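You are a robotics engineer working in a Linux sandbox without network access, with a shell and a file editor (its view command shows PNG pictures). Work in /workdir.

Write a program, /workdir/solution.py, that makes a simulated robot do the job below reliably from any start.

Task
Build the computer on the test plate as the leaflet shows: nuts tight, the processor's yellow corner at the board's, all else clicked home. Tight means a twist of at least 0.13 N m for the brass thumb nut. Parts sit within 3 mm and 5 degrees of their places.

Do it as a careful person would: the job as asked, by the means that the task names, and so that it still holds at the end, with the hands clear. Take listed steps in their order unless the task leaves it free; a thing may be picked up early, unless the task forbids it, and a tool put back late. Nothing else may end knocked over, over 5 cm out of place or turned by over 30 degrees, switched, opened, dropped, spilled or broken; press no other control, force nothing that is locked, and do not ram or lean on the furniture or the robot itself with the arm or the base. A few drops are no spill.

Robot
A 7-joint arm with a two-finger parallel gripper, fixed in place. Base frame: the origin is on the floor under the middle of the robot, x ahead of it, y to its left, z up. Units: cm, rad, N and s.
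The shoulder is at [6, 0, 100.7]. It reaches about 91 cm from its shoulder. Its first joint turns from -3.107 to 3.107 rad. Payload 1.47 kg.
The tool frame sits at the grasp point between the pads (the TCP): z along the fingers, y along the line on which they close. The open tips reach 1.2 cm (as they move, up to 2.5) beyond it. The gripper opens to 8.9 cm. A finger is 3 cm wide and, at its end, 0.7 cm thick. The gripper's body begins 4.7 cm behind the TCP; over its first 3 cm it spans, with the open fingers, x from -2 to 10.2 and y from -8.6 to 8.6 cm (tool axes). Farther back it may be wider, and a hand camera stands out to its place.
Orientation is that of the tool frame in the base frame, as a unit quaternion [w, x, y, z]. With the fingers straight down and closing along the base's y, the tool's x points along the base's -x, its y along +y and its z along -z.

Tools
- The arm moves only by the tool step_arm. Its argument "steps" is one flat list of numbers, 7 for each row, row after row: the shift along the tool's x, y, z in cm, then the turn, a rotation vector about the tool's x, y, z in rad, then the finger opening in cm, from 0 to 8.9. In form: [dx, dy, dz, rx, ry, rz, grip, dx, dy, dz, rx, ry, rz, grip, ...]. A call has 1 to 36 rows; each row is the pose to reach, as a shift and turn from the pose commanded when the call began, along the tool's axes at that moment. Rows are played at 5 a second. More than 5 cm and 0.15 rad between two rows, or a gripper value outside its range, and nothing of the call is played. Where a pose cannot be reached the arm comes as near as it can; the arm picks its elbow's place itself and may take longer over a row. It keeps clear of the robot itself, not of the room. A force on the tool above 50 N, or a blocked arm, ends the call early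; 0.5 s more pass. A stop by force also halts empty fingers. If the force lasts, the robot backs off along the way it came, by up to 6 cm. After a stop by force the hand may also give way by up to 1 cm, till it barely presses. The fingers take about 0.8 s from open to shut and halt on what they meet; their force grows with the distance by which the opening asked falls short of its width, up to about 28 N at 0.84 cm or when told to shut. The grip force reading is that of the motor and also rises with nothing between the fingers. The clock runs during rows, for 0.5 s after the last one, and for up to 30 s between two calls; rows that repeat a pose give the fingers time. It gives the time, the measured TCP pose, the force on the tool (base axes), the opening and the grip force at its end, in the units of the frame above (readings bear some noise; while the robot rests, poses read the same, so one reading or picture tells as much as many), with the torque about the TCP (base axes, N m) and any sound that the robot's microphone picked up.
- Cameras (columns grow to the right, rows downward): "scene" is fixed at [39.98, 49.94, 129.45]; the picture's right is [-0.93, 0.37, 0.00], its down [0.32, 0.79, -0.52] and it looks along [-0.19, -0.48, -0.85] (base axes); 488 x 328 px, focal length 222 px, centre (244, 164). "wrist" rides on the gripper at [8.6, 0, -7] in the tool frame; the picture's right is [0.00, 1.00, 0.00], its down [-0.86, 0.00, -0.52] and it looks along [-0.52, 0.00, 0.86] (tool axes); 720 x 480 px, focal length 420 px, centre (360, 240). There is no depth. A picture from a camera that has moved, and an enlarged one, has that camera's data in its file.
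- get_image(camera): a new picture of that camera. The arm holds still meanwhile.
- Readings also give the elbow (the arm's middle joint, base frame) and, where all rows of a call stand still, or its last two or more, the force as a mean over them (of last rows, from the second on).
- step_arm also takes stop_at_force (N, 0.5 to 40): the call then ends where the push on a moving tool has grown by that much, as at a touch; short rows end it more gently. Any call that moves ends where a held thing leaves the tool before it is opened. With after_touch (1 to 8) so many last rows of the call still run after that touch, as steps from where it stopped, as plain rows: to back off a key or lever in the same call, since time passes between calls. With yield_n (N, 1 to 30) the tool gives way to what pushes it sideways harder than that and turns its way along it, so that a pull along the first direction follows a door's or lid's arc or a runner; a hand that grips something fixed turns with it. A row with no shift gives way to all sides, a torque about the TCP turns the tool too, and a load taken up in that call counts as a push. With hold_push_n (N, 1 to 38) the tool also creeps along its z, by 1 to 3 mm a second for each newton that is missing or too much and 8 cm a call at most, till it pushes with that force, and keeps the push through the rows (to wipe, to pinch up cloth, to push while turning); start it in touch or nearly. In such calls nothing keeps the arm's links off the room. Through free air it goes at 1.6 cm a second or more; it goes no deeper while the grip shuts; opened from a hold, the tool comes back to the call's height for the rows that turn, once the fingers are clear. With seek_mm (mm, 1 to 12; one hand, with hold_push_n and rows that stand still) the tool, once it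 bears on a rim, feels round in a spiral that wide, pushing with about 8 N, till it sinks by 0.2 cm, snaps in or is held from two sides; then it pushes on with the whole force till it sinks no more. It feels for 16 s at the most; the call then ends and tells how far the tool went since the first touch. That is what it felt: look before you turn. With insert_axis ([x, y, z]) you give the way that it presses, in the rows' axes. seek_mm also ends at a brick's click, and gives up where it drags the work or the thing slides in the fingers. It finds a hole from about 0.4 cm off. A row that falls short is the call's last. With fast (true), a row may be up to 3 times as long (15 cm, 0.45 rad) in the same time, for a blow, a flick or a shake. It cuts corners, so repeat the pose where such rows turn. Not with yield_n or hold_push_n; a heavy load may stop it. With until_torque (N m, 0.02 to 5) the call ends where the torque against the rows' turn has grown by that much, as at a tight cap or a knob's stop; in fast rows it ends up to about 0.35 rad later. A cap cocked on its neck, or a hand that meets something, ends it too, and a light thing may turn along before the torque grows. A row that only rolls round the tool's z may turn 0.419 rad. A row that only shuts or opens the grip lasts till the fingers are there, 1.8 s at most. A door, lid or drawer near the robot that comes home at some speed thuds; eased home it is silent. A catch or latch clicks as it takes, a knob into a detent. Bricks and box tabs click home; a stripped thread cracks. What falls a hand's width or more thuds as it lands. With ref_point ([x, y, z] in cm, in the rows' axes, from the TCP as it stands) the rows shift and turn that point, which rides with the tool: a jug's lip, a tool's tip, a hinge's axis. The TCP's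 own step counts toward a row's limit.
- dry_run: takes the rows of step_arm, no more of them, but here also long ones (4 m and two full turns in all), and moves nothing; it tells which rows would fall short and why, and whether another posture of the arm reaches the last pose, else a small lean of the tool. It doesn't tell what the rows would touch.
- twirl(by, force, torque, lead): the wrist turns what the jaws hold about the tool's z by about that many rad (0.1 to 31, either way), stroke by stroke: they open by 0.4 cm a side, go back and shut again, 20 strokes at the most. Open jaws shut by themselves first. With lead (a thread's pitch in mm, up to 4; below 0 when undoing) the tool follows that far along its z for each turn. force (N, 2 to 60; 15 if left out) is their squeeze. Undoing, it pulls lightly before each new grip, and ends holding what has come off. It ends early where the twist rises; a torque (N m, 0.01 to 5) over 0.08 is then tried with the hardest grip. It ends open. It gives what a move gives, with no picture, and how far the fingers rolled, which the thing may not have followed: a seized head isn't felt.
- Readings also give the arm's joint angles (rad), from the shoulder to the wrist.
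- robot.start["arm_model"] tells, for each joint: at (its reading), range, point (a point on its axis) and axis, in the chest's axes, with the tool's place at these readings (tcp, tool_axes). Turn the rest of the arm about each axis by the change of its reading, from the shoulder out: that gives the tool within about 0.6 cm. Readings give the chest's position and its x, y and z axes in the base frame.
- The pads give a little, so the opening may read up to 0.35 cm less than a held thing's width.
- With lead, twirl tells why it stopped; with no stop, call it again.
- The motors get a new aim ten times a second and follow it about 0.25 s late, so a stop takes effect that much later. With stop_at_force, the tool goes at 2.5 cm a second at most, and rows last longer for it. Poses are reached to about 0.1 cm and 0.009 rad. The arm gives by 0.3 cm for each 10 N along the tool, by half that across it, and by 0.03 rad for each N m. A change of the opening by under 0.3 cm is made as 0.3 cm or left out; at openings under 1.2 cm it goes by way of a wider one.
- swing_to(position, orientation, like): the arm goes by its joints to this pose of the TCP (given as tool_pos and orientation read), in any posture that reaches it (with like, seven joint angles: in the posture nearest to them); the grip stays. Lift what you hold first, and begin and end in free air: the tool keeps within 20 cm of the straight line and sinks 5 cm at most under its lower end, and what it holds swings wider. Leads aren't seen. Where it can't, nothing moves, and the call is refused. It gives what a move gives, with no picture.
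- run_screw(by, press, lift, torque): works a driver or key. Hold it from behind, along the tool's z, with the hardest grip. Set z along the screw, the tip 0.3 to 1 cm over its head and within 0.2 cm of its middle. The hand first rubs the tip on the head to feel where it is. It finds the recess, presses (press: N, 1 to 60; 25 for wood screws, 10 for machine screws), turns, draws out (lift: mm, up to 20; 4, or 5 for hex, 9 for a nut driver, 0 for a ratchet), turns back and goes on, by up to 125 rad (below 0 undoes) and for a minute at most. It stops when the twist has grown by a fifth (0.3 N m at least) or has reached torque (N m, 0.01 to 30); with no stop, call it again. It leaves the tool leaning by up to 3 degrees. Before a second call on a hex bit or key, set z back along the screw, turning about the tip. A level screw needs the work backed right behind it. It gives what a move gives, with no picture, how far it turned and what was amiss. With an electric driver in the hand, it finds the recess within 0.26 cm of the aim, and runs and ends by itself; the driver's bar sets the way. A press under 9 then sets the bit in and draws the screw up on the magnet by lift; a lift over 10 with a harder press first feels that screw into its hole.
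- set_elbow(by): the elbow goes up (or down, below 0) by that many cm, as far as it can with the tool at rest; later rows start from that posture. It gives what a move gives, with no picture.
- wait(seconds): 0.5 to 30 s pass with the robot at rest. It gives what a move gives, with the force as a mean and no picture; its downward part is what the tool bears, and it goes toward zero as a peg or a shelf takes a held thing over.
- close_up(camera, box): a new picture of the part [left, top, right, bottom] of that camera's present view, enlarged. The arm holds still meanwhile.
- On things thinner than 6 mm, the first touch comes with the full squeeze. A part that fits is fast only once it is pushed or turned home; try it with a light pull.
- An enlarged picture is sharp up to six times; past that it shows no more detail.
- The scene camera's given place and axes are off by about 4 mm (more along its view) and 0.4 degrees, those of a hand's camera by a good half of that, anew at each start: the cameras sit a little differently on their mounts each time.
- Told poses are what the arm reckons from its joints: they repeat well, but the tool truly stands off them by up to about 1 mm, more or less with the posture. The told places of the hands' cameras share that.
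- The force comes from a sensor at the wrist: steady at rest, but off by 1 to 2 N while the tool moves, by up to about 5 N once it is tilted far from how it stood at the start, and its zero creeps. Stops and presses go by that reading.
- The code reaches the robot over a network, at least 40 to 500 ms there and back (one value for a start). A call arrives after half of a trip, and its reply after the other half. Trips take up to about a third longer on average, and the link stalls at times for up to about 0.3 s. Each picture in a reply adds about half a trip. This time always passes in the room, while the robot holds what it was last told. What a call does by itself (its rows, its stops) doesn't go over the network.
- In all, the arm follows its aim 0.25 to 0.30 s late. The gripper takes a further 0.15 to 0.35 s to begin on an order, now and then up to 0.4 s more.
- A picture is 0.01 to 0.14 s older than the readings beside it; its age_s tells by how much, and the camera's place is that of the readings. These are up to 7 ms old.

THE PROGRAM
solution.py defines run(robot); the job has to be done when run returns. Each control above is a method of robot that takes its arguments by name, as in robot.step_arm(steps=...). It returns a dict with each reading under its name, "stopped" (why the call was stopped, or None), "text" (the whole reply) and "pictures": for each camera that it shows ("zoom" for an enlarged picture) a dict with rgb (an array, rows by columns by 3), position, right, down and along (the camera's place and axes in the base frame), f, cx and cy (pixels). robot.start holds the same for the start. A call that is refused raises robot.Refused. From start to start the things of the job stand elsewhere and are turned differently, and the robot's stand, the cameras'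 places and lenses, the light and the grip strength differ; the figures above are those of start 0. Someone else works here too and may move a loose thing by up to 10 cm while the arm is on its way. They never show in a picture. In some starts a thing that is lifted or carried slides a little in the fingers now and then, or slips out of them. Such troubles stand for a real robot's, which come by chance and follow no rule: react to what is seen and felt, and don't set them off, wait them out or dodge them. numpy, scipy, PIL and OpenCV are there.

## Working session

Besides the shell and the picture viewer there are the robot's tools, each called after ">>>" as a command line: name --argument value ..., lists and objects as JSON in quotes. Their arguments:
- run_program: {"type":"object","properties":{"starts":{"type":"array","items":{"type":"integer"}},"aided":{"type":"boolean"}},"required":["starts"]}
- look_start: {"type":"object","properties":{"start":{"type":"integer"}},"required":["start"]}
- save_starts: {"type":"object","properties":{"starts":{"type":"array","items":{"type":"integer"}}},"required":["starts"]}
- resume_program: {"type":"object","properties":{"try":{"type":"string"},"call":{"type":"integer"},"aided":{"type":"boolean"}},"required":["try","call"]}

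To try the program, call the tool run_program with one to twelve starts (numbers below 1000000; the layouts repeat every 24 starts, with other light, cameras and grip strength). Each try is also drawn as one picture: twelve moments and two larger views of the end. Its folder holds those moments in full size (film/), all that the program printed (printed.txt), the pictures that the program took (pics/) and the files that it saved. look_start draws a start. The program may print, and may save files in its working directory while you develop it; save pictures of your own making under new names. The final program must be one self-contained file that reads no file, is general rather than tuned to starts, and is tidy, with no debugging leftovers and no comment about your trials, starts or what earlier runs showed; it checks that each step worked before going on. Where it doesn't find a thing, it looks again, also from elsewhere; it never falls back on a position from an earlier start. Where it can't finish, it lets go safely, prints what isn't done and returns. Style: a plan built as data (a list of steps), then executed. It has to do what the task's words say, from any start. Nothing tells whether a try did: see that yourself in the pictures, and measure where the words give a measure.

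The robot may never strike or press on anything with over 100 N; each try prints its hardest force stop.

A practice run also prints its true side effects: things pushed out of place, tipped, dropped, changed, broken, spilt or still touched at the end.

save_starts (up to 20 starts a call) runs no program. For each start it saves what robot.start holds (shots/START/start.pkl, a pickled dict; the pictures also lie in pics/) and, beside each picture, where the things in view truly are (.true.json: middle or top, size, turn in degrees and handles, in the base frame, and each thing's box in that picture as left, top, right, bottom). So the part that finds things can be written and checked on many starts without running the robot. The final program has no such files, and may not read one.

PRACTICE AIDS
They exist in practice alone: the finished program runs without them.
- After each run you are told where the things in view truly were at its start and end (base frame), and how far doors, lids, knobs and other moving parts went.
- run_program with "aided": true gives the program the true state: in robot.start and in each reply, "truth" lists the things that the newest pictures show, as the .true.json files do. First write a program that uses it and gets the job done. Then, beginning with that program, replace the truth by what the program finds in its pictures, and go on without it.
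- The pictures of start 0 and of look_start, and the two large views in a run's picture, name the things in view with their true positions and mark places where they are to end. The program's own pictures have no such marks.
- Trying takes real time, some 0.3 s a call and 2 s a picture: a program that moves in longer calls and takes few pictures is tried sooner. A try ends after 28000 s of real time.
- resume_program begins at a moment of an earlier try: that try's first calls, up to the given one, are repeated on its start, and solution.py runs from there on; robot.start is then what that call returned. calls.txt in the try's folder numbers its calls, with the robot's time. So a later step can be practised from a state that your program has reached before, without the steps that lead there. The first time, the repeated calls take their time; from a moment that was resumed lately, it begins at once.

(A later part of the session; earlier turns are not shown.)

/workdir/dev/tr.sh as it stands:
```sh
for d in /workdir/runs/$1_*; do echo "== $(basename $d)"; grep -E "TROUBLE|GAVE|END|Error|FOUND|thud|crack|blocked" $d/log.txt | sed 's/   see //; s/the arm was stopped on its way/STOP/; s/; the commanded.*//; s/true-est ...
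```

```bash
cd /workdir/dev; sh tr.sh 037; grep -n "graphics" /workdir/runs/037_start12/log.txt | tail -30 | cut -c1-200
```

```text
== 037_start1
[862 1694] END cpu 149.770 pics 96 MB 346
== 037_start12
[169 344] TROUBLE second nut STOP: the held thing left the tool
[197 383] FOUND second nut (59.86,41.80,76.00|-1.0 t180.0)  [0.14 0.   0.04] yaw=40.0 tilt=180
[247 494] FOUND second nut (42.25,42.76,74.86|21.2 t90.0)  [ 0.13 -0.04  0.04] yaw=-27.0 tilt=90
[486 1056] TROUBLE processor STOP: stopped in row 5: the held thing left the tool
[513 1094] FOUND processor (53.00,-7.31,74.53|-28.4 t10.3)  [ 0.04 -0.08  0.06] yaw=-29.0 tilt=13
[521 1110] TROUBLE processor the processor is not between the fingers as it should be
[550 1151] FOUND processor (52.91,-7.36,74.52|-28.1 t10.3)  [ 0.12 -0.03  0.07] yaw=-29.0 tilt=13
[735 1450] TROUBLE first memory module the first memory module is not in its place
[761 1488] FOUND first memory module (51.95,25.44,76.41|-87.9 t0.1)  [ 0.05 -0.05 -0.01] yaw=-88.0 tilt=0
[767 1506] TROUBLE first memory module the fingers met something on their way round the first memory module
[793 1544] FOUND first memory module (51.94,25.45,76.39|-87.9 t0.1)  [ 0.06 -0.05  0.01] yaw=-88.0 tilt=0
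[799 1562] TROUBLE first memory module the fingers met something on their way round the first memory module
[825 1599] FOUND first memory module (51.96,25.46,76.40|-87.9 t0.1)  [ 0.04 -0.06 -0.  ] yaw=-88.0 tilt=0
[831 1619] TROUBLE first memory module the fingers met something on their way round the first memory module
[857 1657] FOUND first memory module (51.98,25.46,76.39|-88.0 t0.1)  [ 0.02 -0.06  0.01] yaw=-88.0 tilt=0
[863 1673] TROUBLE first memory module the fingers met something on their way round the first memory module
[889 1711] FOUND first memory module (51.93,25.44,76.25|-87.9 t0.1)  [ 0.07 -0.04  0.15] yaw=-88.0 tilt=0
[895 1731] TROUBLE first memory module the fingers met something on their way round the first memory module
[921 1770] FOUND first memory module (51.96,25.45,76.29|-88.0 t0.1)  [ 0.04 -0.05  0.11] yaw=-88.0 tilt=0
[927 1791] TROUBLE first memory module the fingers met something on their way round the first memory module
[953 1829] FOUND first memory module (51.96,25.44,76.32|-88.1 t0.1)  [ 0.04 -0.04  0.08] yaw=-88.0 tilt=0
[959 1847] TROUBLE first memory module the fingers met something on their way round the first memory module
[985 1884] FOUND first memory module (51.96,25.46,76.34|-88.0 t0.1)  [ 0.04 -0.06  0.06] yaw=-88.0 tilt=0
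[1091 2082]    ! ['heard: thud', 'stopped in row 21: the held thing left the tool
[1091 2082] TROUBLE power module STOP: stopped in row 21: the held thing left the tool
[1119 2123] FOUND power module (46.82,28.61,74.55|-171.3 t90.4)  [ 0.09 -0.03  0.06] yaw=-148.0 tilt=90
[1191 2258] TROUBLE graphics card STOP: stopped in row 15: the held thing left the tool
[1218 2300] FOUND graphics card (53.15,4.41,74.85|-101.2 t90.0)  [-0.16 -0.07  0.07] yaw=84.0 tilt=90
[1218 2300] TROUBLE graphics card there is no way to bring the graphics card to its place
[1245 2347] FOUND graphics card (53.15,4.40,74.83|-87.8 t90.0)  [-0.16 -0.06  0.09] yaw=84.0 tilt=90
[1245 2347] TROUBLE graphics card there is no way to bring the graphics card to its place
[1246 2347] GAVE UP there is no way to bring the graphics card to its place
[1248 2357] END cpu 479.209 pics 247 MB 438
== 037_start15
[648 1227] TROUBLE power module the fingers met something on their way round the power module
[681 1277] FOUND power module (77.08,25.19,74.54|-39.9 t88.5)  [-0.   -0.03  0.01] yaw=-21.0 tilt=90
[691 1302] TROUBLE power module the fingers met something on their way round the power module
[724 1356] FOUND power module (77.10,25.21,74.55|-40.3 t88.5)  [-0.01 -0.05 -0.  ] yaw=-21.0 tilt=90
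[844 1578] END cpu 200.785 pics 118 MB 393
== 037_start21
[102 211] TROUBLE first nut the first nut is not between the fingers as it should be
[129 248] FOUND first nut (51.96,45.81,74.02|-3.5 t0.0)  [ 0.04 -0.01 -0.06] yaw=76.0 tilt=0
[1016 1812] END cpu 164.812 pics 102 MB 371
== 037_start22
[595 1156] TROUBLE second memory module the second memory module is not in its place
[621 1193] FOUND second memory module (56.85,33.61,76.45|-98.2 t0.1)  [-0.05 -0.01 -0.05] yaw=-98.0 tilt=0
[781 1474] TROUBLE power module STOP: stopped in row 5: the held thing left the tool
[811 1520] FOUND power module (41.61,41.67,74.02|-119.5 t0.4)  [-0.01  0.04 -0.02] yaw=-120.0 tilt=0
[869 1622] END cpu 198.254 pics 117 MB 391
== 037_start23
[846 1641] END cpu 155.941 pics 102 MB 351
31:[57 105]    see survey graphics card (67.88,3.76,74.75|-175.8 t0.0)  true-est=[ 0.04 -0.03  0.05] yaw=-176.0 tilt=0
646:[1182 2240] refit graphics card 0.773
647:[1182 2240]    see refit graphics card (67.76,3.75,74.75|-175.8 t0.0)  true-est=[ 0.16 -0.12  0.05] yaw=-176.0 tilt=1
648:[1182 2240] plan graphics card to 0 cost 0.243 0.026 ahead 0.000 direct 0.269
650:[1185 2245] refit graphics card 0.844
651:[1185 2245]    see refit graphics card (67.82,3.67,74.75|-175.7 t0.1)  true-est=[ 0.1  -0.04  0.05] yaw=-176.0 tilt=1
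655:[1191 2258] TROUBLE graphics card the arm was stopped on its way: stopped in row 15: the held thing left the tool; the commanded pose is now the measured one
656:[1192 2258]    see trouble graphics card (50.09,2.60,82.77|-175.8 t0.2)  true-est=[  0.44   1.53 -11.17] yaw=84.0 tilt=90
659:[1197 2265] LOST graphics card
662:[1218 2300]    see FOUND graphics card (53.15,4.41,74.85|-101.2 t90.0)  true-est=[-0.16 -0.07  0.07] yaw=84.0 tilt=90
663:[1218 2300] TROUBLE graphics card there is no way to bring the graphics card to its place
664:[1219 2300]    see trouble graphics card (53.15,4.41,74.85|-101.2 t90.0)  true-est=[-0.16 -0.07  0.07] yaw=84.0 tilt=90
667:[1224 2312] LOST graphics card
670:[1245 2347]    see FOUND graphics card (53.15,4.40,74.83|-87.8 t90.0)  true-est=[-0.16 -0.06  0.09] yaw=84.0 tilt=90
671:[1245 2347] TROUBLE graphics card there is no way to bring the graphics card to its place
672:[1246 2347]    see trouble graphics card (53.15,4.40,74.83|-87.8 t90.0)  true-est=[-0.16 -0.06  0.09] yaw=84.0 tilt=90
673:[1246 2347] GAVE UP there is no way to bring the graphics card to its place
```

```bash
cd /workdir/dev; cat sl.sh; sh sl.sh 037_start12 715 770 | cut -c1-220; sh sl.sh 037_start22 575 640 | cut -c1-220; sh sl.sh 037_start12 1182 1192 | cut -c1-220;  sh sl.sh 037_start15 605 730 | cut -c1-200
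```

```text
# sl.sh RUN [from [to]] : short log
awk -v a=${2:-0} -v b=${3:-99999} '{n=substr($1,2)+0; if (n>=a && n<=b) print}' /workdir/runs/$1/log.txt | grep -vE "   see (survey|confirm|hover|trouble|found|refit)|stroke|candidate|confirm |eased| lift False|\] seek None" | cut -c1-${W:-170}
[717 1420] grip 0.650 0.600 [-0.    0.    0.04] [ 0.06 -0.29 -0.49]
[723 1431] held first memory module 1.642 [ 0.04 -0.   -0.06] [ 0.63 -6.73 -1.81] 0.590 [1.6  1.64 1.6  1.55 1.23 1.01]
[725 1432] held first memory module 1.640 [ 0.06 -0.01 -0.14] [  0.6  -10.08  -1.45] 0.590 [1.59 1.64 1.6  1.55 1.5  1.13]
[728 1439] lowered True [-0.02  0.01  0.26] [-0.3  -0.39  0.4 ]
[729 1443]    ! ['heard: snap', 'stopped in row 16: the force on the tool changed by as much as was asked; the commanded pose now lies on the r']
[729 1443] pushed True [-2.8 -1.7  1.8] 5
[735 1450] refit first memory module 0.786
[735 1450] SEATED first memory module 0.786 [ 0.35 -0.01  0.  ] [-0.   -0.    0.01] 5
[735 1450] TROUBLE first memory module the first memory module is not in its place
[742 1458] refit motherboard 0.723
[742 1458] LOST first memory module
[760 1488] scrutinised [(1.01, '(51.95,25.44,76.41|-87.9 t0.1)'), (0.97, '(51.95,25.45,76.39|-87.9 t0.0)'), (0.97, '(51.95,25.44,76.39|-87.9 t0.1)')]
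[761 1488]    see FOUND first memory module (51.95,25.44,76.41|-87.9 t0.1)  true-est=[ 0.05 -0.05 -0.01] yaw=-88.0 tilt=0
[761 1488] plan first memory module to 0 cost 2.121 2.120 ahead 0.000 direct 4.242
[761 1488] move [52.53  0.51 80.47 -0.    0.    1.1 ] [52.49  0.51 80.48 -0.    0.    1.1 ] 0.600 True 0.000 True
[764 1501] refit first memory module 0.968
[767 1506] TROUBLE first memory module the fingers met something on their way round the first memory module
[577 1123] grip 0.600 0.600 [-0.03 -0.03 -0.  ] [0.15 0.04 0.48]
[583 1132] held second memory module 1.645 [ 0.05 -0.03 -0.21] [-0.52 -2.45 -3.61] 0.600 [1.55 1.65 1.6  1.5  1.2  1.02]
[585 1134] held second memory module 1.600 [ 0.06 -0.03 -0.27] [-0.98 -2.15 -3.03] 0.600 [1.55 1.59 1.6  1.56 1.51 1.25]
[588 1140] lowered True [-0.04  0.    0.32] [0.28 0.12 0.78]
[589 1149]    ! ['the tool went since the first touch: [-0.03, -0.06, -0.12]', 'heard: snap', 'stopped in row 8: it sank and bears again, or is held from two sides; the c
[589 1149] seek stopped in row 8: it sank and bears again, or is held from two sides; the commanded pose is now the measured one [-0.27 -0.35  8.32]
[590 1150] after seek [-0.02  0.02  0.19] 1
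[595 1156] refit second memory module 0.810
[595 1156] SEATED second memory module 0.810 [0.34 0.   0.  ] [ 0.  0. -0.] 4
[595 1156] TROUBLE second memory module the second memory module is not in its place
[602 1165] refit motherboard 0.759
[602 1165] LOST second memory module
[620 1193] scrutinised [(0.9, '(56.85,33.61,76.45|-98.2 t0.1)'), (0.86, '(56.85,33.61,76.44|-98.2 t0.0)'), (0.86, '(56.85,33.60,76.44|-98.2 t0.0)')]
[621 1193]    see FOUND second memory module (56.85,33.61,76.45|-98.2 t0.1)  true-est=[-0.05 -0.01 -0.05] yaw=-98.0 tilt=0
[621 1193] plan second memory module to 0 cost 0.071 0.071 ahead 0.000 direct 0.143
[621 1193] move [60.95  0.58 80.51  0.   -0.    0.84] [60.91  0.58 80.52  0.   -0.    0.84] 0.600 True 0.000 True
[624 1201] refit second memory module 0.977
[628 1208] grip 0.600 0.600 [-0.06  0.04 -0.  ] [ 0.54 -0.03  0.35]
[629 1210] lift True [0.6 0.1 0.3]
[639 1227] pushed True [-12.5  -8.   26.2] 4
[1182 2240] refit graphics card 0.773
[1182 2240] plan graphics card to 0 cost 0.243 0.026 ahead 0.000 direct 0.269
[1182 2240] move [61.45  0.06 80.94  0.   -0.   -1.56] [62.85  0.54 82.6   0.    0.   -0.51] 1.000 True 0.000 False
[1185 2245] refit graphics card 0.844
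[1189 2252] grip 0.950 1.000 [-0.03  0.01 -0.03] [-0.8  -0.25 -0.51]
[1191 2258]    ! ['stopped in row 15: the held thing left the tool; the commanded pose is now the measured one']
[1191 2258] TROUBLE graphics card the arm was stopped on its way: stopped in row 15: the held thing left the tool; the commanded pose is now the measured one
[606 1157] grip 0.880 0.900 [ 0.   -0.   -0.04] [-0.32 -0.36  0.85]
[612 1166] held dongle 0.755 [-0.02 -0.02  0.04] [ 1.26 -4.81 -0.28] 0.880 [ 0.71  0.76  0.69  0.32 -0.14  0.21]
[614 1168] held dongle 0.581 [ 0.04 -0.02 -0.  ] [ 1.11 11.48 -0.13] 0.880 [ 0.54  0.58  0.54 -0.04  0.03  0.34]
[617 1172] lowered True [ 0.02 -0.03  0.79] [-0.51 -0.05  0.81]
[618 1178]    ! ['the tool went since the first touch: [0.08, -0.03, -0.7]', 'heard: snap', 'stopped in row 8: it sank and bears again, or is held from two sides; the com
[618 1178] seek stopped in row 8: it sank and bears again, or is held from two sides; the commanded pose is now the measured one [-3.39 -1.87 10.68]
[620 1180] after seek [-0.01 -0.02 -0.15] 1
[625 1186] refit dongle 0.764
[625 1186] SEATED dongle 0.764 [-0.05  0.04 -0.  ] [ 0.    0.   -0.04] 6
[625 1186] STATE 625 12
[638 1204] refit power module 0.740
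[638 1204] plan power module to 16 cost 10.829 3.403 ahead 5.111 direct inf
[638 1204] move [72.36  0.38 76.71 -0.62 -0.69 -0.74] [50.05  0.93 78.11 -0.37  0.49  0.64] 4.600 False 0.000 False
[643 1217] refit power module 0.808
[648 1227] TROUBLE power module the fingers met something on their way round the power module
[655 1235] refit motherboard 0.726
[655 1235] LOST power module
[680 1277] scrutinised [(0.77, '(77.08,25.19,74.54|-39.9 t88.5)'), (0.75, '(77.09,25.18,74.60|-82.8 t89.5)'), (0.74, '(77.09,25.19,74.58|-40.0 t88.5)')]
[681 1277]    see FOUND power module (77.08,25.19,74.54|-39.9 t88.5)  true-est=[-0.   -0.03  0.01] yaw=-21.0 tilt=90
[681 1277] plan power module to 16 cost 13.593 3.943 ahead 5.111 direct inf
[681 1277] move [72.33  0.38 76.97 -0.63 -0.69 -0.75] [50.25  0.93 78.17 -0.36  0.49  0.64] 4.600 False 0.000 False
[686 1293] refit power module 0.807
[691 1302] TROUBLE power module the fingers met something on their way round the power module
[698 1312] refit motherboard 0.737
[698 1312] LOST power module
[723 1356] scrutinised [(0.77, '(77.10,25.21,74.55|-40.3 t88.5)'), (0.75, '(77.10,25.21,74.59|10.0 t89.6)'), (0.73, '(77.10,25.21,74.57|-40.2 t88.5)')]
[724 1356]    see FOUND power module (77.10,25.21,74.55|-40.3 t88.5)  true-est=[-0.01 -0.05 -0.  ] yaw=-21.0 tilt=90
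[724 1356] plan power module to 10 cost 3.112 1.599 ahead 20.421 direct inf
[724 1356] move [74.    0.35 76.92  0.16 -0.1  -2.29] [49.75  0.93 76.93 -0.14 -0.1   2.21] 3.600 False 0.000 False
[729 1373] refit power module 0.746
```

```bash
cd /workdir/dev; awk '$1>=762 && $1<=770 || $1>=986 && $1<=1003' /workdir/runs/037_start12/mycalls.txt | cut -c1-230; sh sl.sh 037_start12 985 1010 | cut -c1-200;  awk '$1>=643 && $1<=650 || $1>=686 && $1<=692' /workdir/runs/037_start15/mycalls.txt | cut -c1-230; awk '$1>=1186 && $1<=1192' /workdir/runs/037_start12/mycalls.txt | cut -c1-230; cat vm.py; ls /workdir/runs/037_start12/v07[3-6]* /workdir/runs/037_start15/v06[34]*
```

```text
762 1500.4 step_arm n=5 {} p=[51.94, 25.48, 85.45] F=[-0.5, -0.6, -0.2] T=[0.07, -0.12, 0.01] g=1.8/0.0 q=[ 0.47  0.32  0.04  1.97 -0.02  0.86 -1.08] []
763 1501.3 step_arm n=1 {} p=[51.94, 25.48, 85.49] F=[-0.38, -0.67, -0.37] T=[0.08, -0.12, 0.01] g=1.8/0.2 q=[ 0.47  0.32  0.04  1.97 -0.02  0.86 -1.08] []
765 1503.4 step_arm n=4 {} p=[51.95, 25.57, 82.46] F=[-0.5, -0.5, -0.3] T=[0.04, -0.1, 0.0] g=1.8/0.0 q=[ 0.47  0.37  0.04  1.99 -0.02  0.78 -1.08] []
766 1504.4 step_arm n=1 {} p=[51.94, 25.57, 82.49] F=[-0.38, -0.38, -0.46] T=[0.06, -0.07, 0.01] g=1.8/0.0 q=[ 0.47  0.37  0.04  1.99 -0.02  0.78 -1.08] []
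767 1506.4 step_arm n=8 {'stop_at_force': 4} p=[51.94, 25.53, 81.3] F=[-0.7, -0.4, -0.1] T=[0.03, -0.09, 0.01] g=1.8/0.1 q=[ 0.47  0.39  0.04  2.   -0.02  0.75 -1.08] ["stopped in row 7: the force on the tool changed by as much as
769 1507.8 step_arm n=2 {} p=[51.95, 25.54, 81.3] F=[-0.53, -0.34, -0.39] T=[0.02, -0.1, 0.01] g=1.8/0.0 q=[ 0.47  0.39  0.04  2.   -0.02  0.75 -1.08] []
770 1509.7 step_arm n=6 {'stop_at_force': 7} p=[51.94, 25.52, 83.76] F=[-0.3, -0.1, -0.6] T=[-0.01, -0.08, 0.0] g=1.8/0.2 q=[ 0.47  0.35  0.04  1.98 -0.02  0.81 -1.08] []
986 1895.8 step_arm n=5 {} p=[52.07, 23.28, 85.46] F=[-0.5, -0.8, -1.4] T=[0.17, -0.1, -0.02] g=1.8/0.0 q=[ 0.3   0.24  0.07  2.13  0.49  0.71 -1.59] []
987 1896.8 step_arm n=1 {} p=[52.06, 23.28, 85.48] F=[-0.6, -0.57, -1.32] T=[0.13, -0.09, -0.01] g=1.8/0.1 q=[ 0.3   0.24  0.07  2.13  0.48  0.71 -1.59] []
989 1898.8 step_arm n=4 {} p=[51.86, 25.05, 82.8] F=[-0.9, -0.2, -1.2] T=[0.08, -0.16, -0.03] g=1.8/0.0 q=[ 0.32  0.31  0.09  2.13  0.5   0.64 -1.59] []
990 1899.8 step_arm n=1 {} p=[51.87, 25.04, 82.84] F=[-0.88, -0.24, -1.26] T=[0.03, -0.19, -0.04] g=1.8/0.0 q=[ 0.32  0.31  0.09  2.13  0.5   0.64 -1.59] []
991 1901.9 step_arm n=8 {'stop_at_force': 4} p=[51.92, 25.01, 81.24] F=[-1.5, -0.2, -0.2] T=[0.06, -0.19, -0.03] g=1.8/0.0 q=[ 0.31  0.34  0.1   2.13  0.52  0.61 -1.62] ["stopped in row 7: the force on the tool changed by as much 
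992 1903.6 step_arm n=2 {} p=[51.96, 25.0, 81.23] F=[0.04, -0.21, -0.99] T=[0.08, -0.18, -0.05] g=0.59/27.0 q=[ 0.31  0.34  0.1   2.13  0.52  0.61 -1.62] []
993 1905.0 step_arm n=6 {'stop_at_force': 7} p=[51.96, 25.0, 81.23] F=[0.2, -0.6, -1.0] T=[0.07, -0.12, -0.05] g=0.59/27.1 q=[ 0.31  0.34  0.1   2.13  0.52  0.61 -1.62] ["stopped in row 3: the force on the tool changed by as much 
994 1906.1 step_arm n=2 {} p=[51.96, 25.01, 81.23] F=[0.3, -1.67, -1.19] T=[0.05, -0.15, -0.04] g=0.59/27.5 q=[ 0.31  0.34  0.1   2.13  0.52  0.61 -1.61] []
995 1907.6 step_arm n=2 {} p=[51.86, 25.15, 81.26] F=[-0.84, -0.72, -1.31] T=[0.1, -0.16, -0.02] g=1.77/0.1 q=[ 0.32  0.34  0.1   2.13  0.52  0.61 -1.61] []
996 1909.3 step_arm n=5 {} p=[51.9, 25.1, 83.46] F=[-0.4, -0.2, -1.3] T=[0.08, -0.1, -0.01] g=1.8/0.0 q=[ 0.32  0.29  0.1   2.12  0.49  0.65 -1.58] []
997 1911.8 step_arm n=6 {} p=[51.9, 25.06, 85.92] F=[-0.3, -0.2, -0.6] T=[0.03, -0.11, 0.02] g=0.0/22.1 q=[ 0.5   0.22 -0.    2.15  0.01  0.62 -1.11] []
998 1914.1 swing_to n=0 {} p=[51.94, 25.44, 85.94] F=[-1.1, -0.2, -0.7] T=[0.01, -0.19, 0.01] g=0.0/22.7 q=[ 0.5   0.31  0.01  1.97 -0.    0.87  0.12] []
999 1915.4 step_arm n=3 {} p=[51.92, 25.45, 84.08] F=[-0.6, -0.4, 0.1] T=[0.04, -0.13, 0.02] g=0.0/23.1 q=[ 0.5   0.34  0.01  1.99 -0.    0.82  0.12] []
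1000 1916.4 step_arm n=1 {} p=[51.92, 25.45, 84.11] F=[-0.49, -0.38, -0.14] T=[0.02, -0.11, 0.02] g=0.0/22.5 q=[ 0.5   0.34  0.01  1.99 -0.    0.82  0.12] []
1001 1917.7 step_arm n=3 {} p=[51.9, 25.44, 82.6] F=[-0.3, -0.4, -0.4] T=[0.04, -0.1, 0.02] g=0.0/22.9 q=[ 0.5   0.36  0.01  2.   -0.01  0.78  0.12] []
1002 1919.8 step_arm n=15 {'stop_at_force': 3} p=[51.91, 25.44, 81.96] F=[-0.4, -0.6, -0.2] T=[0.09, -0.11, 0.02] g=0.0/22.5 q=[ 0.5   0.38  0.01  2.   -0.01  0.77  0.12] ["stopped in row 7: the force on the tool changed by as muc
1003 1923.6 step_arm n=15 {'stop_at_force': 33} p=[51.99, 25.5, 81.97] F=[-2.4, -1.6, 2.5] T=[0.06, -0.06, 0.02] g=0.0/21.9 q=[ 0.49  0.38  0.01  2.   -0.01  0.77  0.12] ["stopped in row 15: the force on the tool changed by as muc
[985 1884]    see FOUND first memory module (51.96,25.46,76.34|-88.0 t0.1)  true-est=[ 0.04 -0.06  0.06] yaw=-88.0 tilt=0
[985 1884] plan first memory module to 0 cost 3.571 5.208 ahead 0.000 direct 8.778
[985 1884] move [52.35  0.5  80.76  0.31 -0.15  1.11] [52.31  0.5  80.84  0.31 -0.16  1.1 ] 0.600 True 0.000 True
[988 1897] refit first memory module 0.991
[992 1904] grip 0.590 0.600 [-0.03  0.05 -0.46] [ 0.04 -0.21 -0.99]
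[993 1905] lift True [ 0.2 -0.6 -1. ]
[1003 1924] pushed True [-2.4 -1.6  2.5] 5
[1008 1929] refit first memory module 0.984
[1008 1929] SEATED first memory module 0.984 [-0.01  0.02 -0.01] [-0.  0. -0.] 5
[1008 1929] STATE 1008 11
644 1220.4 step_arm n=9 {} p=[69.54, 28.03, 93.03] F=[-0.5, 0.0, 0.9] T=[-0.05, 0.03, -0.05] g=5.61/0.0 q=[ 0.61  0.46 -0.19  1.84  0.29  0.18  0.56] []
645 1221.6 swing_to n=0 {} p=[73.24, 26.71, 93.03] F=[-0.2, 0.0, 0.5] T=[-0.05, 0.03, -0.04] g=5.61/0.0 q=[ 0.39  0.54 -0.01  1.73  0.04  0.18  0.71] []
646 1224.1 step_arm n=9 {} p=[73.28, 26.67, 78.2] F=[-0.9, -0.4, 0.2] T=[0.01, -0.07, 0.05] g=5.61/0.0 q=[ 1.18  1.18 -0.93  1.61 -0.2   0.16  1.44] []
647 1225.0 step_arm n=1 {} p=[73.26, 26.64, 78.2] F=[-0.73, -0.35, 0.32] T=[0.02, -0.03, 0.03] g=5.61/0.0 q=[ 1.18  1.18 -0.93  1.61 -0.2   0.16  1.44] []
648 1226.6 step_arm n=6 {'stop_at_force': 4} p=[73.32, 26.64, 77.57] F=[0.1, -0.9, 0.9] T=[0.03, 0.04, 0.05] g=5.61/0.0 q=[ 1.17  1.2  -0.92  1.6  -0.19  0.15  1.44] ["stopped in row 5: the force on the tool changed by as much as 
650 1227.9 step_arm n=2 {} p=[73.29, 26.57, 77.59] F=[0.34, -0.34, 0.98] T=[0.02, 0.08, -0.06] g=5.61/0.0 q=[ 1.17  1.2  -0.92  1.61 -0.19  0.15  1.44] []
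687 1295.9 step_arm n=9 {} p=[69.5, 28.07, 93.06] F=[0.1, -0.2, 0.1] T=[-0.01, 0.02, 0.0] g=5.61/0.1 q=[ 0.65  0.46 -0.24  1.84  0.34  0.19  0.54] []
688 1297.2 swing_to n=0 {} p=[73.24, 26.64, 93.0] F=[-0.1, -0.2, 0.0] T=[0.0, 0.0, -0.02] g=5.61/0.1 q=[ 0.39  0.54 -0.01  1.73  0.03  0.18  0.72] []
689 1299.6 step_arm n=9 {} p=[73.24, 26.67, 78.13] F=[-0.4, -0.3, 0.6] T=[0.02, 0.02, 0.01] g=5.61/0.1 q=[ 1.18  1.18 -0.93  1.61 -0.21  0.17  1.46] []
690 1300.5 step_arm n=1 {} p=[73.24, 26.64, 78.14] F=[-0.54, -0.16, 0.49] T=[0.0, 0.0, -0.01] g=5.61/0.0 q=[ 1.18  1.18 -0.93  1.61 -0.21  0.17  1.46] []
691 1302.1 step_arm n=5 {'stop_at_force': 4} p=[73.29, 26.66, 77.55] F=[0.0, -0.3, 0.6] T=[-0.02, 0.01, -0.01] g=5.61/0.1 q=[ 1.16  1.19 -0.91  1.6  -0.21  0.16  1.46] ["stopped in row 5: the force on the tool changed by as much a
1186 2247.1 step_arm n=3 {} p=[67.39, 3.61, 83.06] F=[-0.4, -0.1, -0.9] T=[-0.02, -0.13, 0.03] g=2.01/0.0 q=[ 0.07  0.63 -0.02  1.56  0.02  0.95  1.55] []
1187 2248.0 step_arm n=1 {} p=[67.4, 3.63, 83.04] F=[-0.57, -0.22, -0.76] T=[0.0, -0.16, 0.02] g=2.01/0.1 q=[ 0.07  0.63 -0.02  1.56  0.02  0.95  1.55] []
1188 2250.3 step_arm n=8 {'stop_at_force': 4} p=[67.43, 3.63, 80.98] F=[-0.7, -0.4, -0.6] T=[0.03, -0.16, 0.02] g=2.01/0.1 q=[ 0.07  0.66 -0.02  1.57  0.02  0.91  1.54] []
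1189 2252.1 step_arm n=2 {} p=[67.43, 3.63, 80.97] F=[-0.8, -0.25, -0.51] T=[0.03, -0.09, 0.02] g=0.95/27.6 q=[ 0.07  0.66 -0.02  1.57  0.02  0.91  1.54] []
1190 2254.0 step_arm n=6 {'stop_at_force': 7} p=[67.39, 3.63, 82.25] F=[-0.6, -0.3, -1.4] T=[0.02, -0.15, 0.02] g=0.95/27.9 q=[ 0.08  0.64 -0.02  1.57  0.02  0.94  1.54] []
1191 2258.0 step_arm n=16 {} p=[49.65, 2.57, 88.99] F=[-0.3, -0.5, -0.8] T=[0.05, -0.09, 0.01] g=0.0/22.7 q=[ 0.1  -0.01 -0.04  2.29  0.    0.86  1.56] ['stopped in row 15: the held thing left the tool; the commanded pose is now t
import sys,glob
from PIL import Image, ImageDraw
# usage: vm.py cols scale run:n[tag] ...
cols,sc=int(sys.argv[1]),float(sys.argv[2]); fs=[]
for a in sys.argv[3:]:
    if ':' in a: run,a=a.split(':')
    n=''.join(c for c in a if c.isdigit()); tag=a[len(n):]
    fs+=sorted(glob.glob(f'/workdir/runs/{run}/v{int(n):04d}_{tag}*.jpg'))[:1]
w,h=int(720*sc),int(480*sc)
M=Image.new('RGB',(w*cols,h*((len(fs)+cols-1)//cols)))
for i,f in enumerate(fs):
    im=Image.open(f).convert('RGB').resize((w,h),Image.LANCZOS)
    ImageDraw.Draw(im).text((3,3),f[14:-4],fill=(255,255,0)); M.paste(im,(w*(i%cols),h*(i//cols)))
M.save('/workdir/view/a.png'); print(len(fs),M.size)
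/workdir/runs/037_start12/v0735_confirm.jpg
/workdir/runs/037_start12/v0735_refit.jpg
/workdir/runs/037_start12/v0736_trouble.jpg
/workdir/runs/037_start12/v0742_refit.jpg
/workdir/runs/037_start12/v0760_found.jpg
/workdir/runs/037_start12/v0761_FOUND.jpg
/workdir/runs/037_start12/v0764_refit.jpg
/workdir/runs/037_start12/v0768_trouble.jpg
/workdir/runs/037_start15/v0638_refit.jpg
/workdir/runs/037_start15/v0643_refit.jpg
/workdir/runs/037_start15/v0649_trouble.jpg
```

```bash
cd /workdir/dev; awk '$1>=726 && $1<=734' /workdir/runs/037_start12/mycalls.txt | cut -c1-200; for s in 21 22 23 1 15; do n=$(grep "SEATED first memory" /workdir/runs/037_start$s/log.txt | head -1 | sed 's/\[\([0-9]*\) .*/\1/'); echo $s; awk -v n=$n '$1>=n-7 && $1<=n-3' /workdir/runs/037_start$s/mycalls.txt | cut -c1-150; done; python3 vm.py 2 1 037_start12:735r 764r 768t 037_start15:649t
```

```text
726 1434.2 step_arm n=3 {'stop_at_force': 4} p=[51.94, 25.46, 81.57] F=[0.1, -0.3, -0.9] T=[0.01, -0.02, 0.0] g=0.59/27.1 q=[ 0.3   0.39  0.22  2.   -0.12  0.76 -1.02] []
727 1437.7 step_arm n=19 {'stop_at_force': 3} p=[51.98, 25.48, 80.55] F=[-0.5, -0.6, 0.4] T=[-0.01, -0.1, 0.01] g=0.59/26.7 q=[ 0.3   0.41  0.22  2.   -0.11  0.73 -1.03] ["stopped in row 14: the force
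728 1438.8 step_arm n=2 {} p=[51.97, 25.49, 80.55] F=[-0.3, -0.39, 0.4] T=[-0.02, -0.12, 0.01] g=0.59/27.4 q=[ 0.3   0.41  0.22  2.   -0.11  0.73 -1.03] []
729 1442.7 step_arm n=16 {'stop_at_force': 33} p=[51.95, 25.5, 80.41] F=[-2.8, -1.7, 1.8] T=[0.03, 0.0, -0.03] g=0.59/27.2 q=[ 0.3   0.42  0.22  2.   -0.12  0.73 -1.02] ['heard: snap', "stopped in row
730 1443.8 step_arm n=2 {} p=[51.95, 25.5, 80.41] F=[-2.79, -1.55, 1.77] T=[0.01, 0.0, -0.04] g=0.59/27.1 q=[ 0.3   0.42  0.22  2.   -0.12  0.73 -1.02] []
731 1445.3 step_arm n=2 {} p=[51.88, 25.52, 80.24] F=[-2.99, -0.8, 0.18] T=[0.01, -0.03, 0.01] g=1.77/0.1 q=[ 0.3   0.42  0.22  2.   -0.12  0.73 -1.02] []
732 1447.1 step_arm n=5 {} p=[52.01, 25.45, 82.53] F=[-0.4, -0.3, -0.3] T=[0.02, -0.08, -0.02] g=1.8/0.2 q=[ 0.29  0.38  0.23  1.99 -0.11  0.79 -1.03] []
733 1448.8 step_arm n=4 {} p=[52.05, 25.5, 86.55] F=[-0.1, -0.4, -0.6] T=[0.04, -0.05, -0.01] g=5.0/0.1 q=[ 0.28  0.31  0.24  1.96 -0.09  0.89 -1.04] []
734 1449.8 step_arm n=1 {} p=[52.06, 25.49, 86.53] F=[-0.25, -0.35, -0.29] T=[0.01, -0.1, 0.0] g=5.0/0.1 q=[ 0.28  0.31  0.24  1.96 -0.09  0.89 -1.04] []
21
878 1575.5 step_arm n=2 {} p=[61.6, 33.72, 80.68] F=[0.29, 0.82, 0.27] T=[-0.11, 0.04, 0.0] g=0.61/27.5 q=[ 0.52  0.79  0.04  1.37 -0.02  0.98 -1.03] 
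879 1585.2 step_arm n=8 {'hold_push_n': 33, 'seek_mm': 3, 'insert_axis': [-0.008457556190339022, -0.0029125359066068156, 0.9999599926386453]} p=[61.6,
880 1586.3 step_arm n=2 {} p=[61.6, 33.74, 80.51] F=[0.55, 0.43, -0.19] T=[-0.06, 0.07, 0.07] g=0.64/27.0 q=[ 0.51  0.79  0.05  1.36 -0.03  0.99 -1.02
881 1587.8 step_arm n=2 {} p=[61.54, 33.74, 80.54] F=[-1.14, -0.05, 0.42] T=[-0.07, 0.06, -0.02] g=1.76/0.0 q=[ 0.51  0.79  0.05  1.36 -0.03  0.99 -1.
882 1589.5 step_arm n=5 {} p=[61.66, 33.74, 82.72] F=[0.4, 0.1, 0.0] T=[-0.01, 0.06, -0.01] g=1.79/0.0 q=[ 0.51  0.76  0.05  1.35 -0.03  1.03 -1.02] [
22
668 1270.8 step_arm n=2 {} p=[54.32, 33.85, 80.61] F=[-0.25, 0.16, 0.94] T=[-0.06, 0.0, 0.03] g=0.6/26.9 q=[ 0.6   0.58  0.02  1.72 -0.01  0.83 -0.81]
669 1278.6 step_arm n=8 {'hold_push_n': 33, 'seek_mm': 3, 'insert_axis': [-0.0028215236227562886, 0.00020811238068556997, 0.999995997838833]} p=[54.3,
670 1279.7 step_arm n=2 {} p=[54.3, 33.91, 80.41] F=[0.48, -0.27, 0.44] T=[0.03, 0.07, 0.05] g=0.65/27.7 q=[ 0.59  0.58  0.02  1.72 -0.02  0.82 -0.8 ]
671 1281.2 step_arm n=2 {} p=[54.25, 33.93, 80.4] F=[-0.78, -0.18, 0.42] T=[0.02, 0.04, 0.01] g=1.75/0.1 q=[ 0.59  0.58  0.02  1.72 -0.02  0.82 -0.8 ]
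672 1282.9 step_arm n=5 {} p=[54.34, 34.0, 82.58] F=[0.1, 0.1, 0.3] T=[-0.02, 0.0, 0.0] g=1.8/0.0 q=[ 0.59  0.55  0.03  1.71 -0.02  0.87 -0.8 ] []
23
684 1340.5 step_arm n=2 {} p=[60.37, 43.54, 80.75] F=[0.74, -0.11, -0.12] T=[-0.04, 0.15, 0.01] g=0.61/27.6 q=[ 0.61  0.96  0.07  1.07  0.01  1.07 -1.
685 1351.5 step_arm n=8 {'hold_push_n': 33, 'seek_mm': 3, 'insert_axis': [-0.07347861081532361, -0.0029535422009588502, 0.9972924196749502]} p=[60.33,
686 1352.7 step_arm n=2 {} p=[60.33, 43.57, 80.58] F=[1.36, -0.12, -0.46] T=[-0.01, 0.15, -0.01] g=0.61/27.2 q=[ 0.61  0.95  0.09  1.09 -0.01  1.06 -1
687 1354.2 step_arm n=2 {} p=[60.44, 43.58, 80.52] F=[2.42, 0.57, -0.86] T=[0.04, 0.1, -0.01] g=1.76/0.0 q=[ 0.61  0.96  0.08  1.08 -0.01  1.06 -1.07]
688 1356.0 step_arm n=5 {} p=[60.38, 43.61, 82.79] F=[1.0, 0.0, -0.8] T=[0.0, 0.17, 0.0] g=1.79/0.0 q=[ 0.61  0.93  0.09  1.06 -0.01  1.11 -1.07] []
1
699 1409.2 step_arm n=16 {'stop_at_force': 33} p=[67.38, 35.33, 80.71] F=[-13.0, -6.9, 22.2] T=[-0.16, 0.6, -0.05] g=0.65/27.5 q=[ 0.53  0.99  0.    1
700 1410.3 step_arm n=2 {} p=[67.38, 35.33, 80.71] F=[-13.06, -6.97, 22.23] T=[-0.14, 0.57, -0.05] g=0.65/27.0 q=[ 0.53  0.99  0.    1.03 -0.03  1.06 
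701 1411.8 step_arm n=4 {} p=[67.37, 35.32, 80.71] F=[-2.6, -1.6, 13.1] T=[-0.02, 0.4, -0.03] g=0.65/27.9 q=[ 0.53  0.98  0.    1.04 -0.03  1.05  0.39
702 1413.8 step_arm n=2 {} p=[67.31, 35.38, 80.67] F=[0.23, 0.96, 0.38] T=[0.07, 0.1, 0.01] g=1.77/0.1 q=[ 0.53  0.98  0.    1.04 -0.03  1.05  0.39] [
703 1415.5 step_arm n=5 {} p=[67.29, 35.21, 81.87] F=[0.3, -0.1, 0.2] T=[0.04, 0.08, 0.0] g=1.8/0.0 q=[ 0.53  0.96  0.    1.05 -0.03  1.06  0.39] []
15
588 1120.4 step_arm n=2 {} p=[47.73, 40.16, 80.85] F=[-0.58, -0.43, 0.21] T=[0.06, -0.07, -0.01] g=0.61/27.4 q=[ 0.72  0.55  0.05  1.76 -0.03  0.83 -0
589 1132.6 step_arm n=8 {'hold_push_n': 33, 'seek_mm': 3, 'insert_axis': [-0.0056573804008178, -4.000976238202093e-05, 0.9999839960950473]} p=[47.72, 
590 1133.7 step_arm n=2 {} p=[47.72, 40.21, 80.51] F=[-0.18, -0.16, 0.72] T=[0.04, 0.02, -0.09] g=0.65/27.2 q=[ 0.71  0.55  0.06  1.77 -0.05  0.81 -0.
591 1135.2 step_arm n=2 {} p=[47.63, 40.21, 80.47] F=[-1.46, -0.45, 0.8] T=[0.0, 0.04, -0.01] g=1.77/0.0 q=[ 0.71  0.55  0.06  1.77 -0.05  0.81 -0.78]
592 1136.8 step_arm n=5 {} p=[47.74, 40.28, 82.65] F=[-0.6, -0.4, 0.2] T=[0.04, -0.08, -0.01] g=1.8/0.2 q=[ 0.71  0.52  0.07  1.76 -0.05  0.86 -0.78] 
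4 (1440, 960)
```

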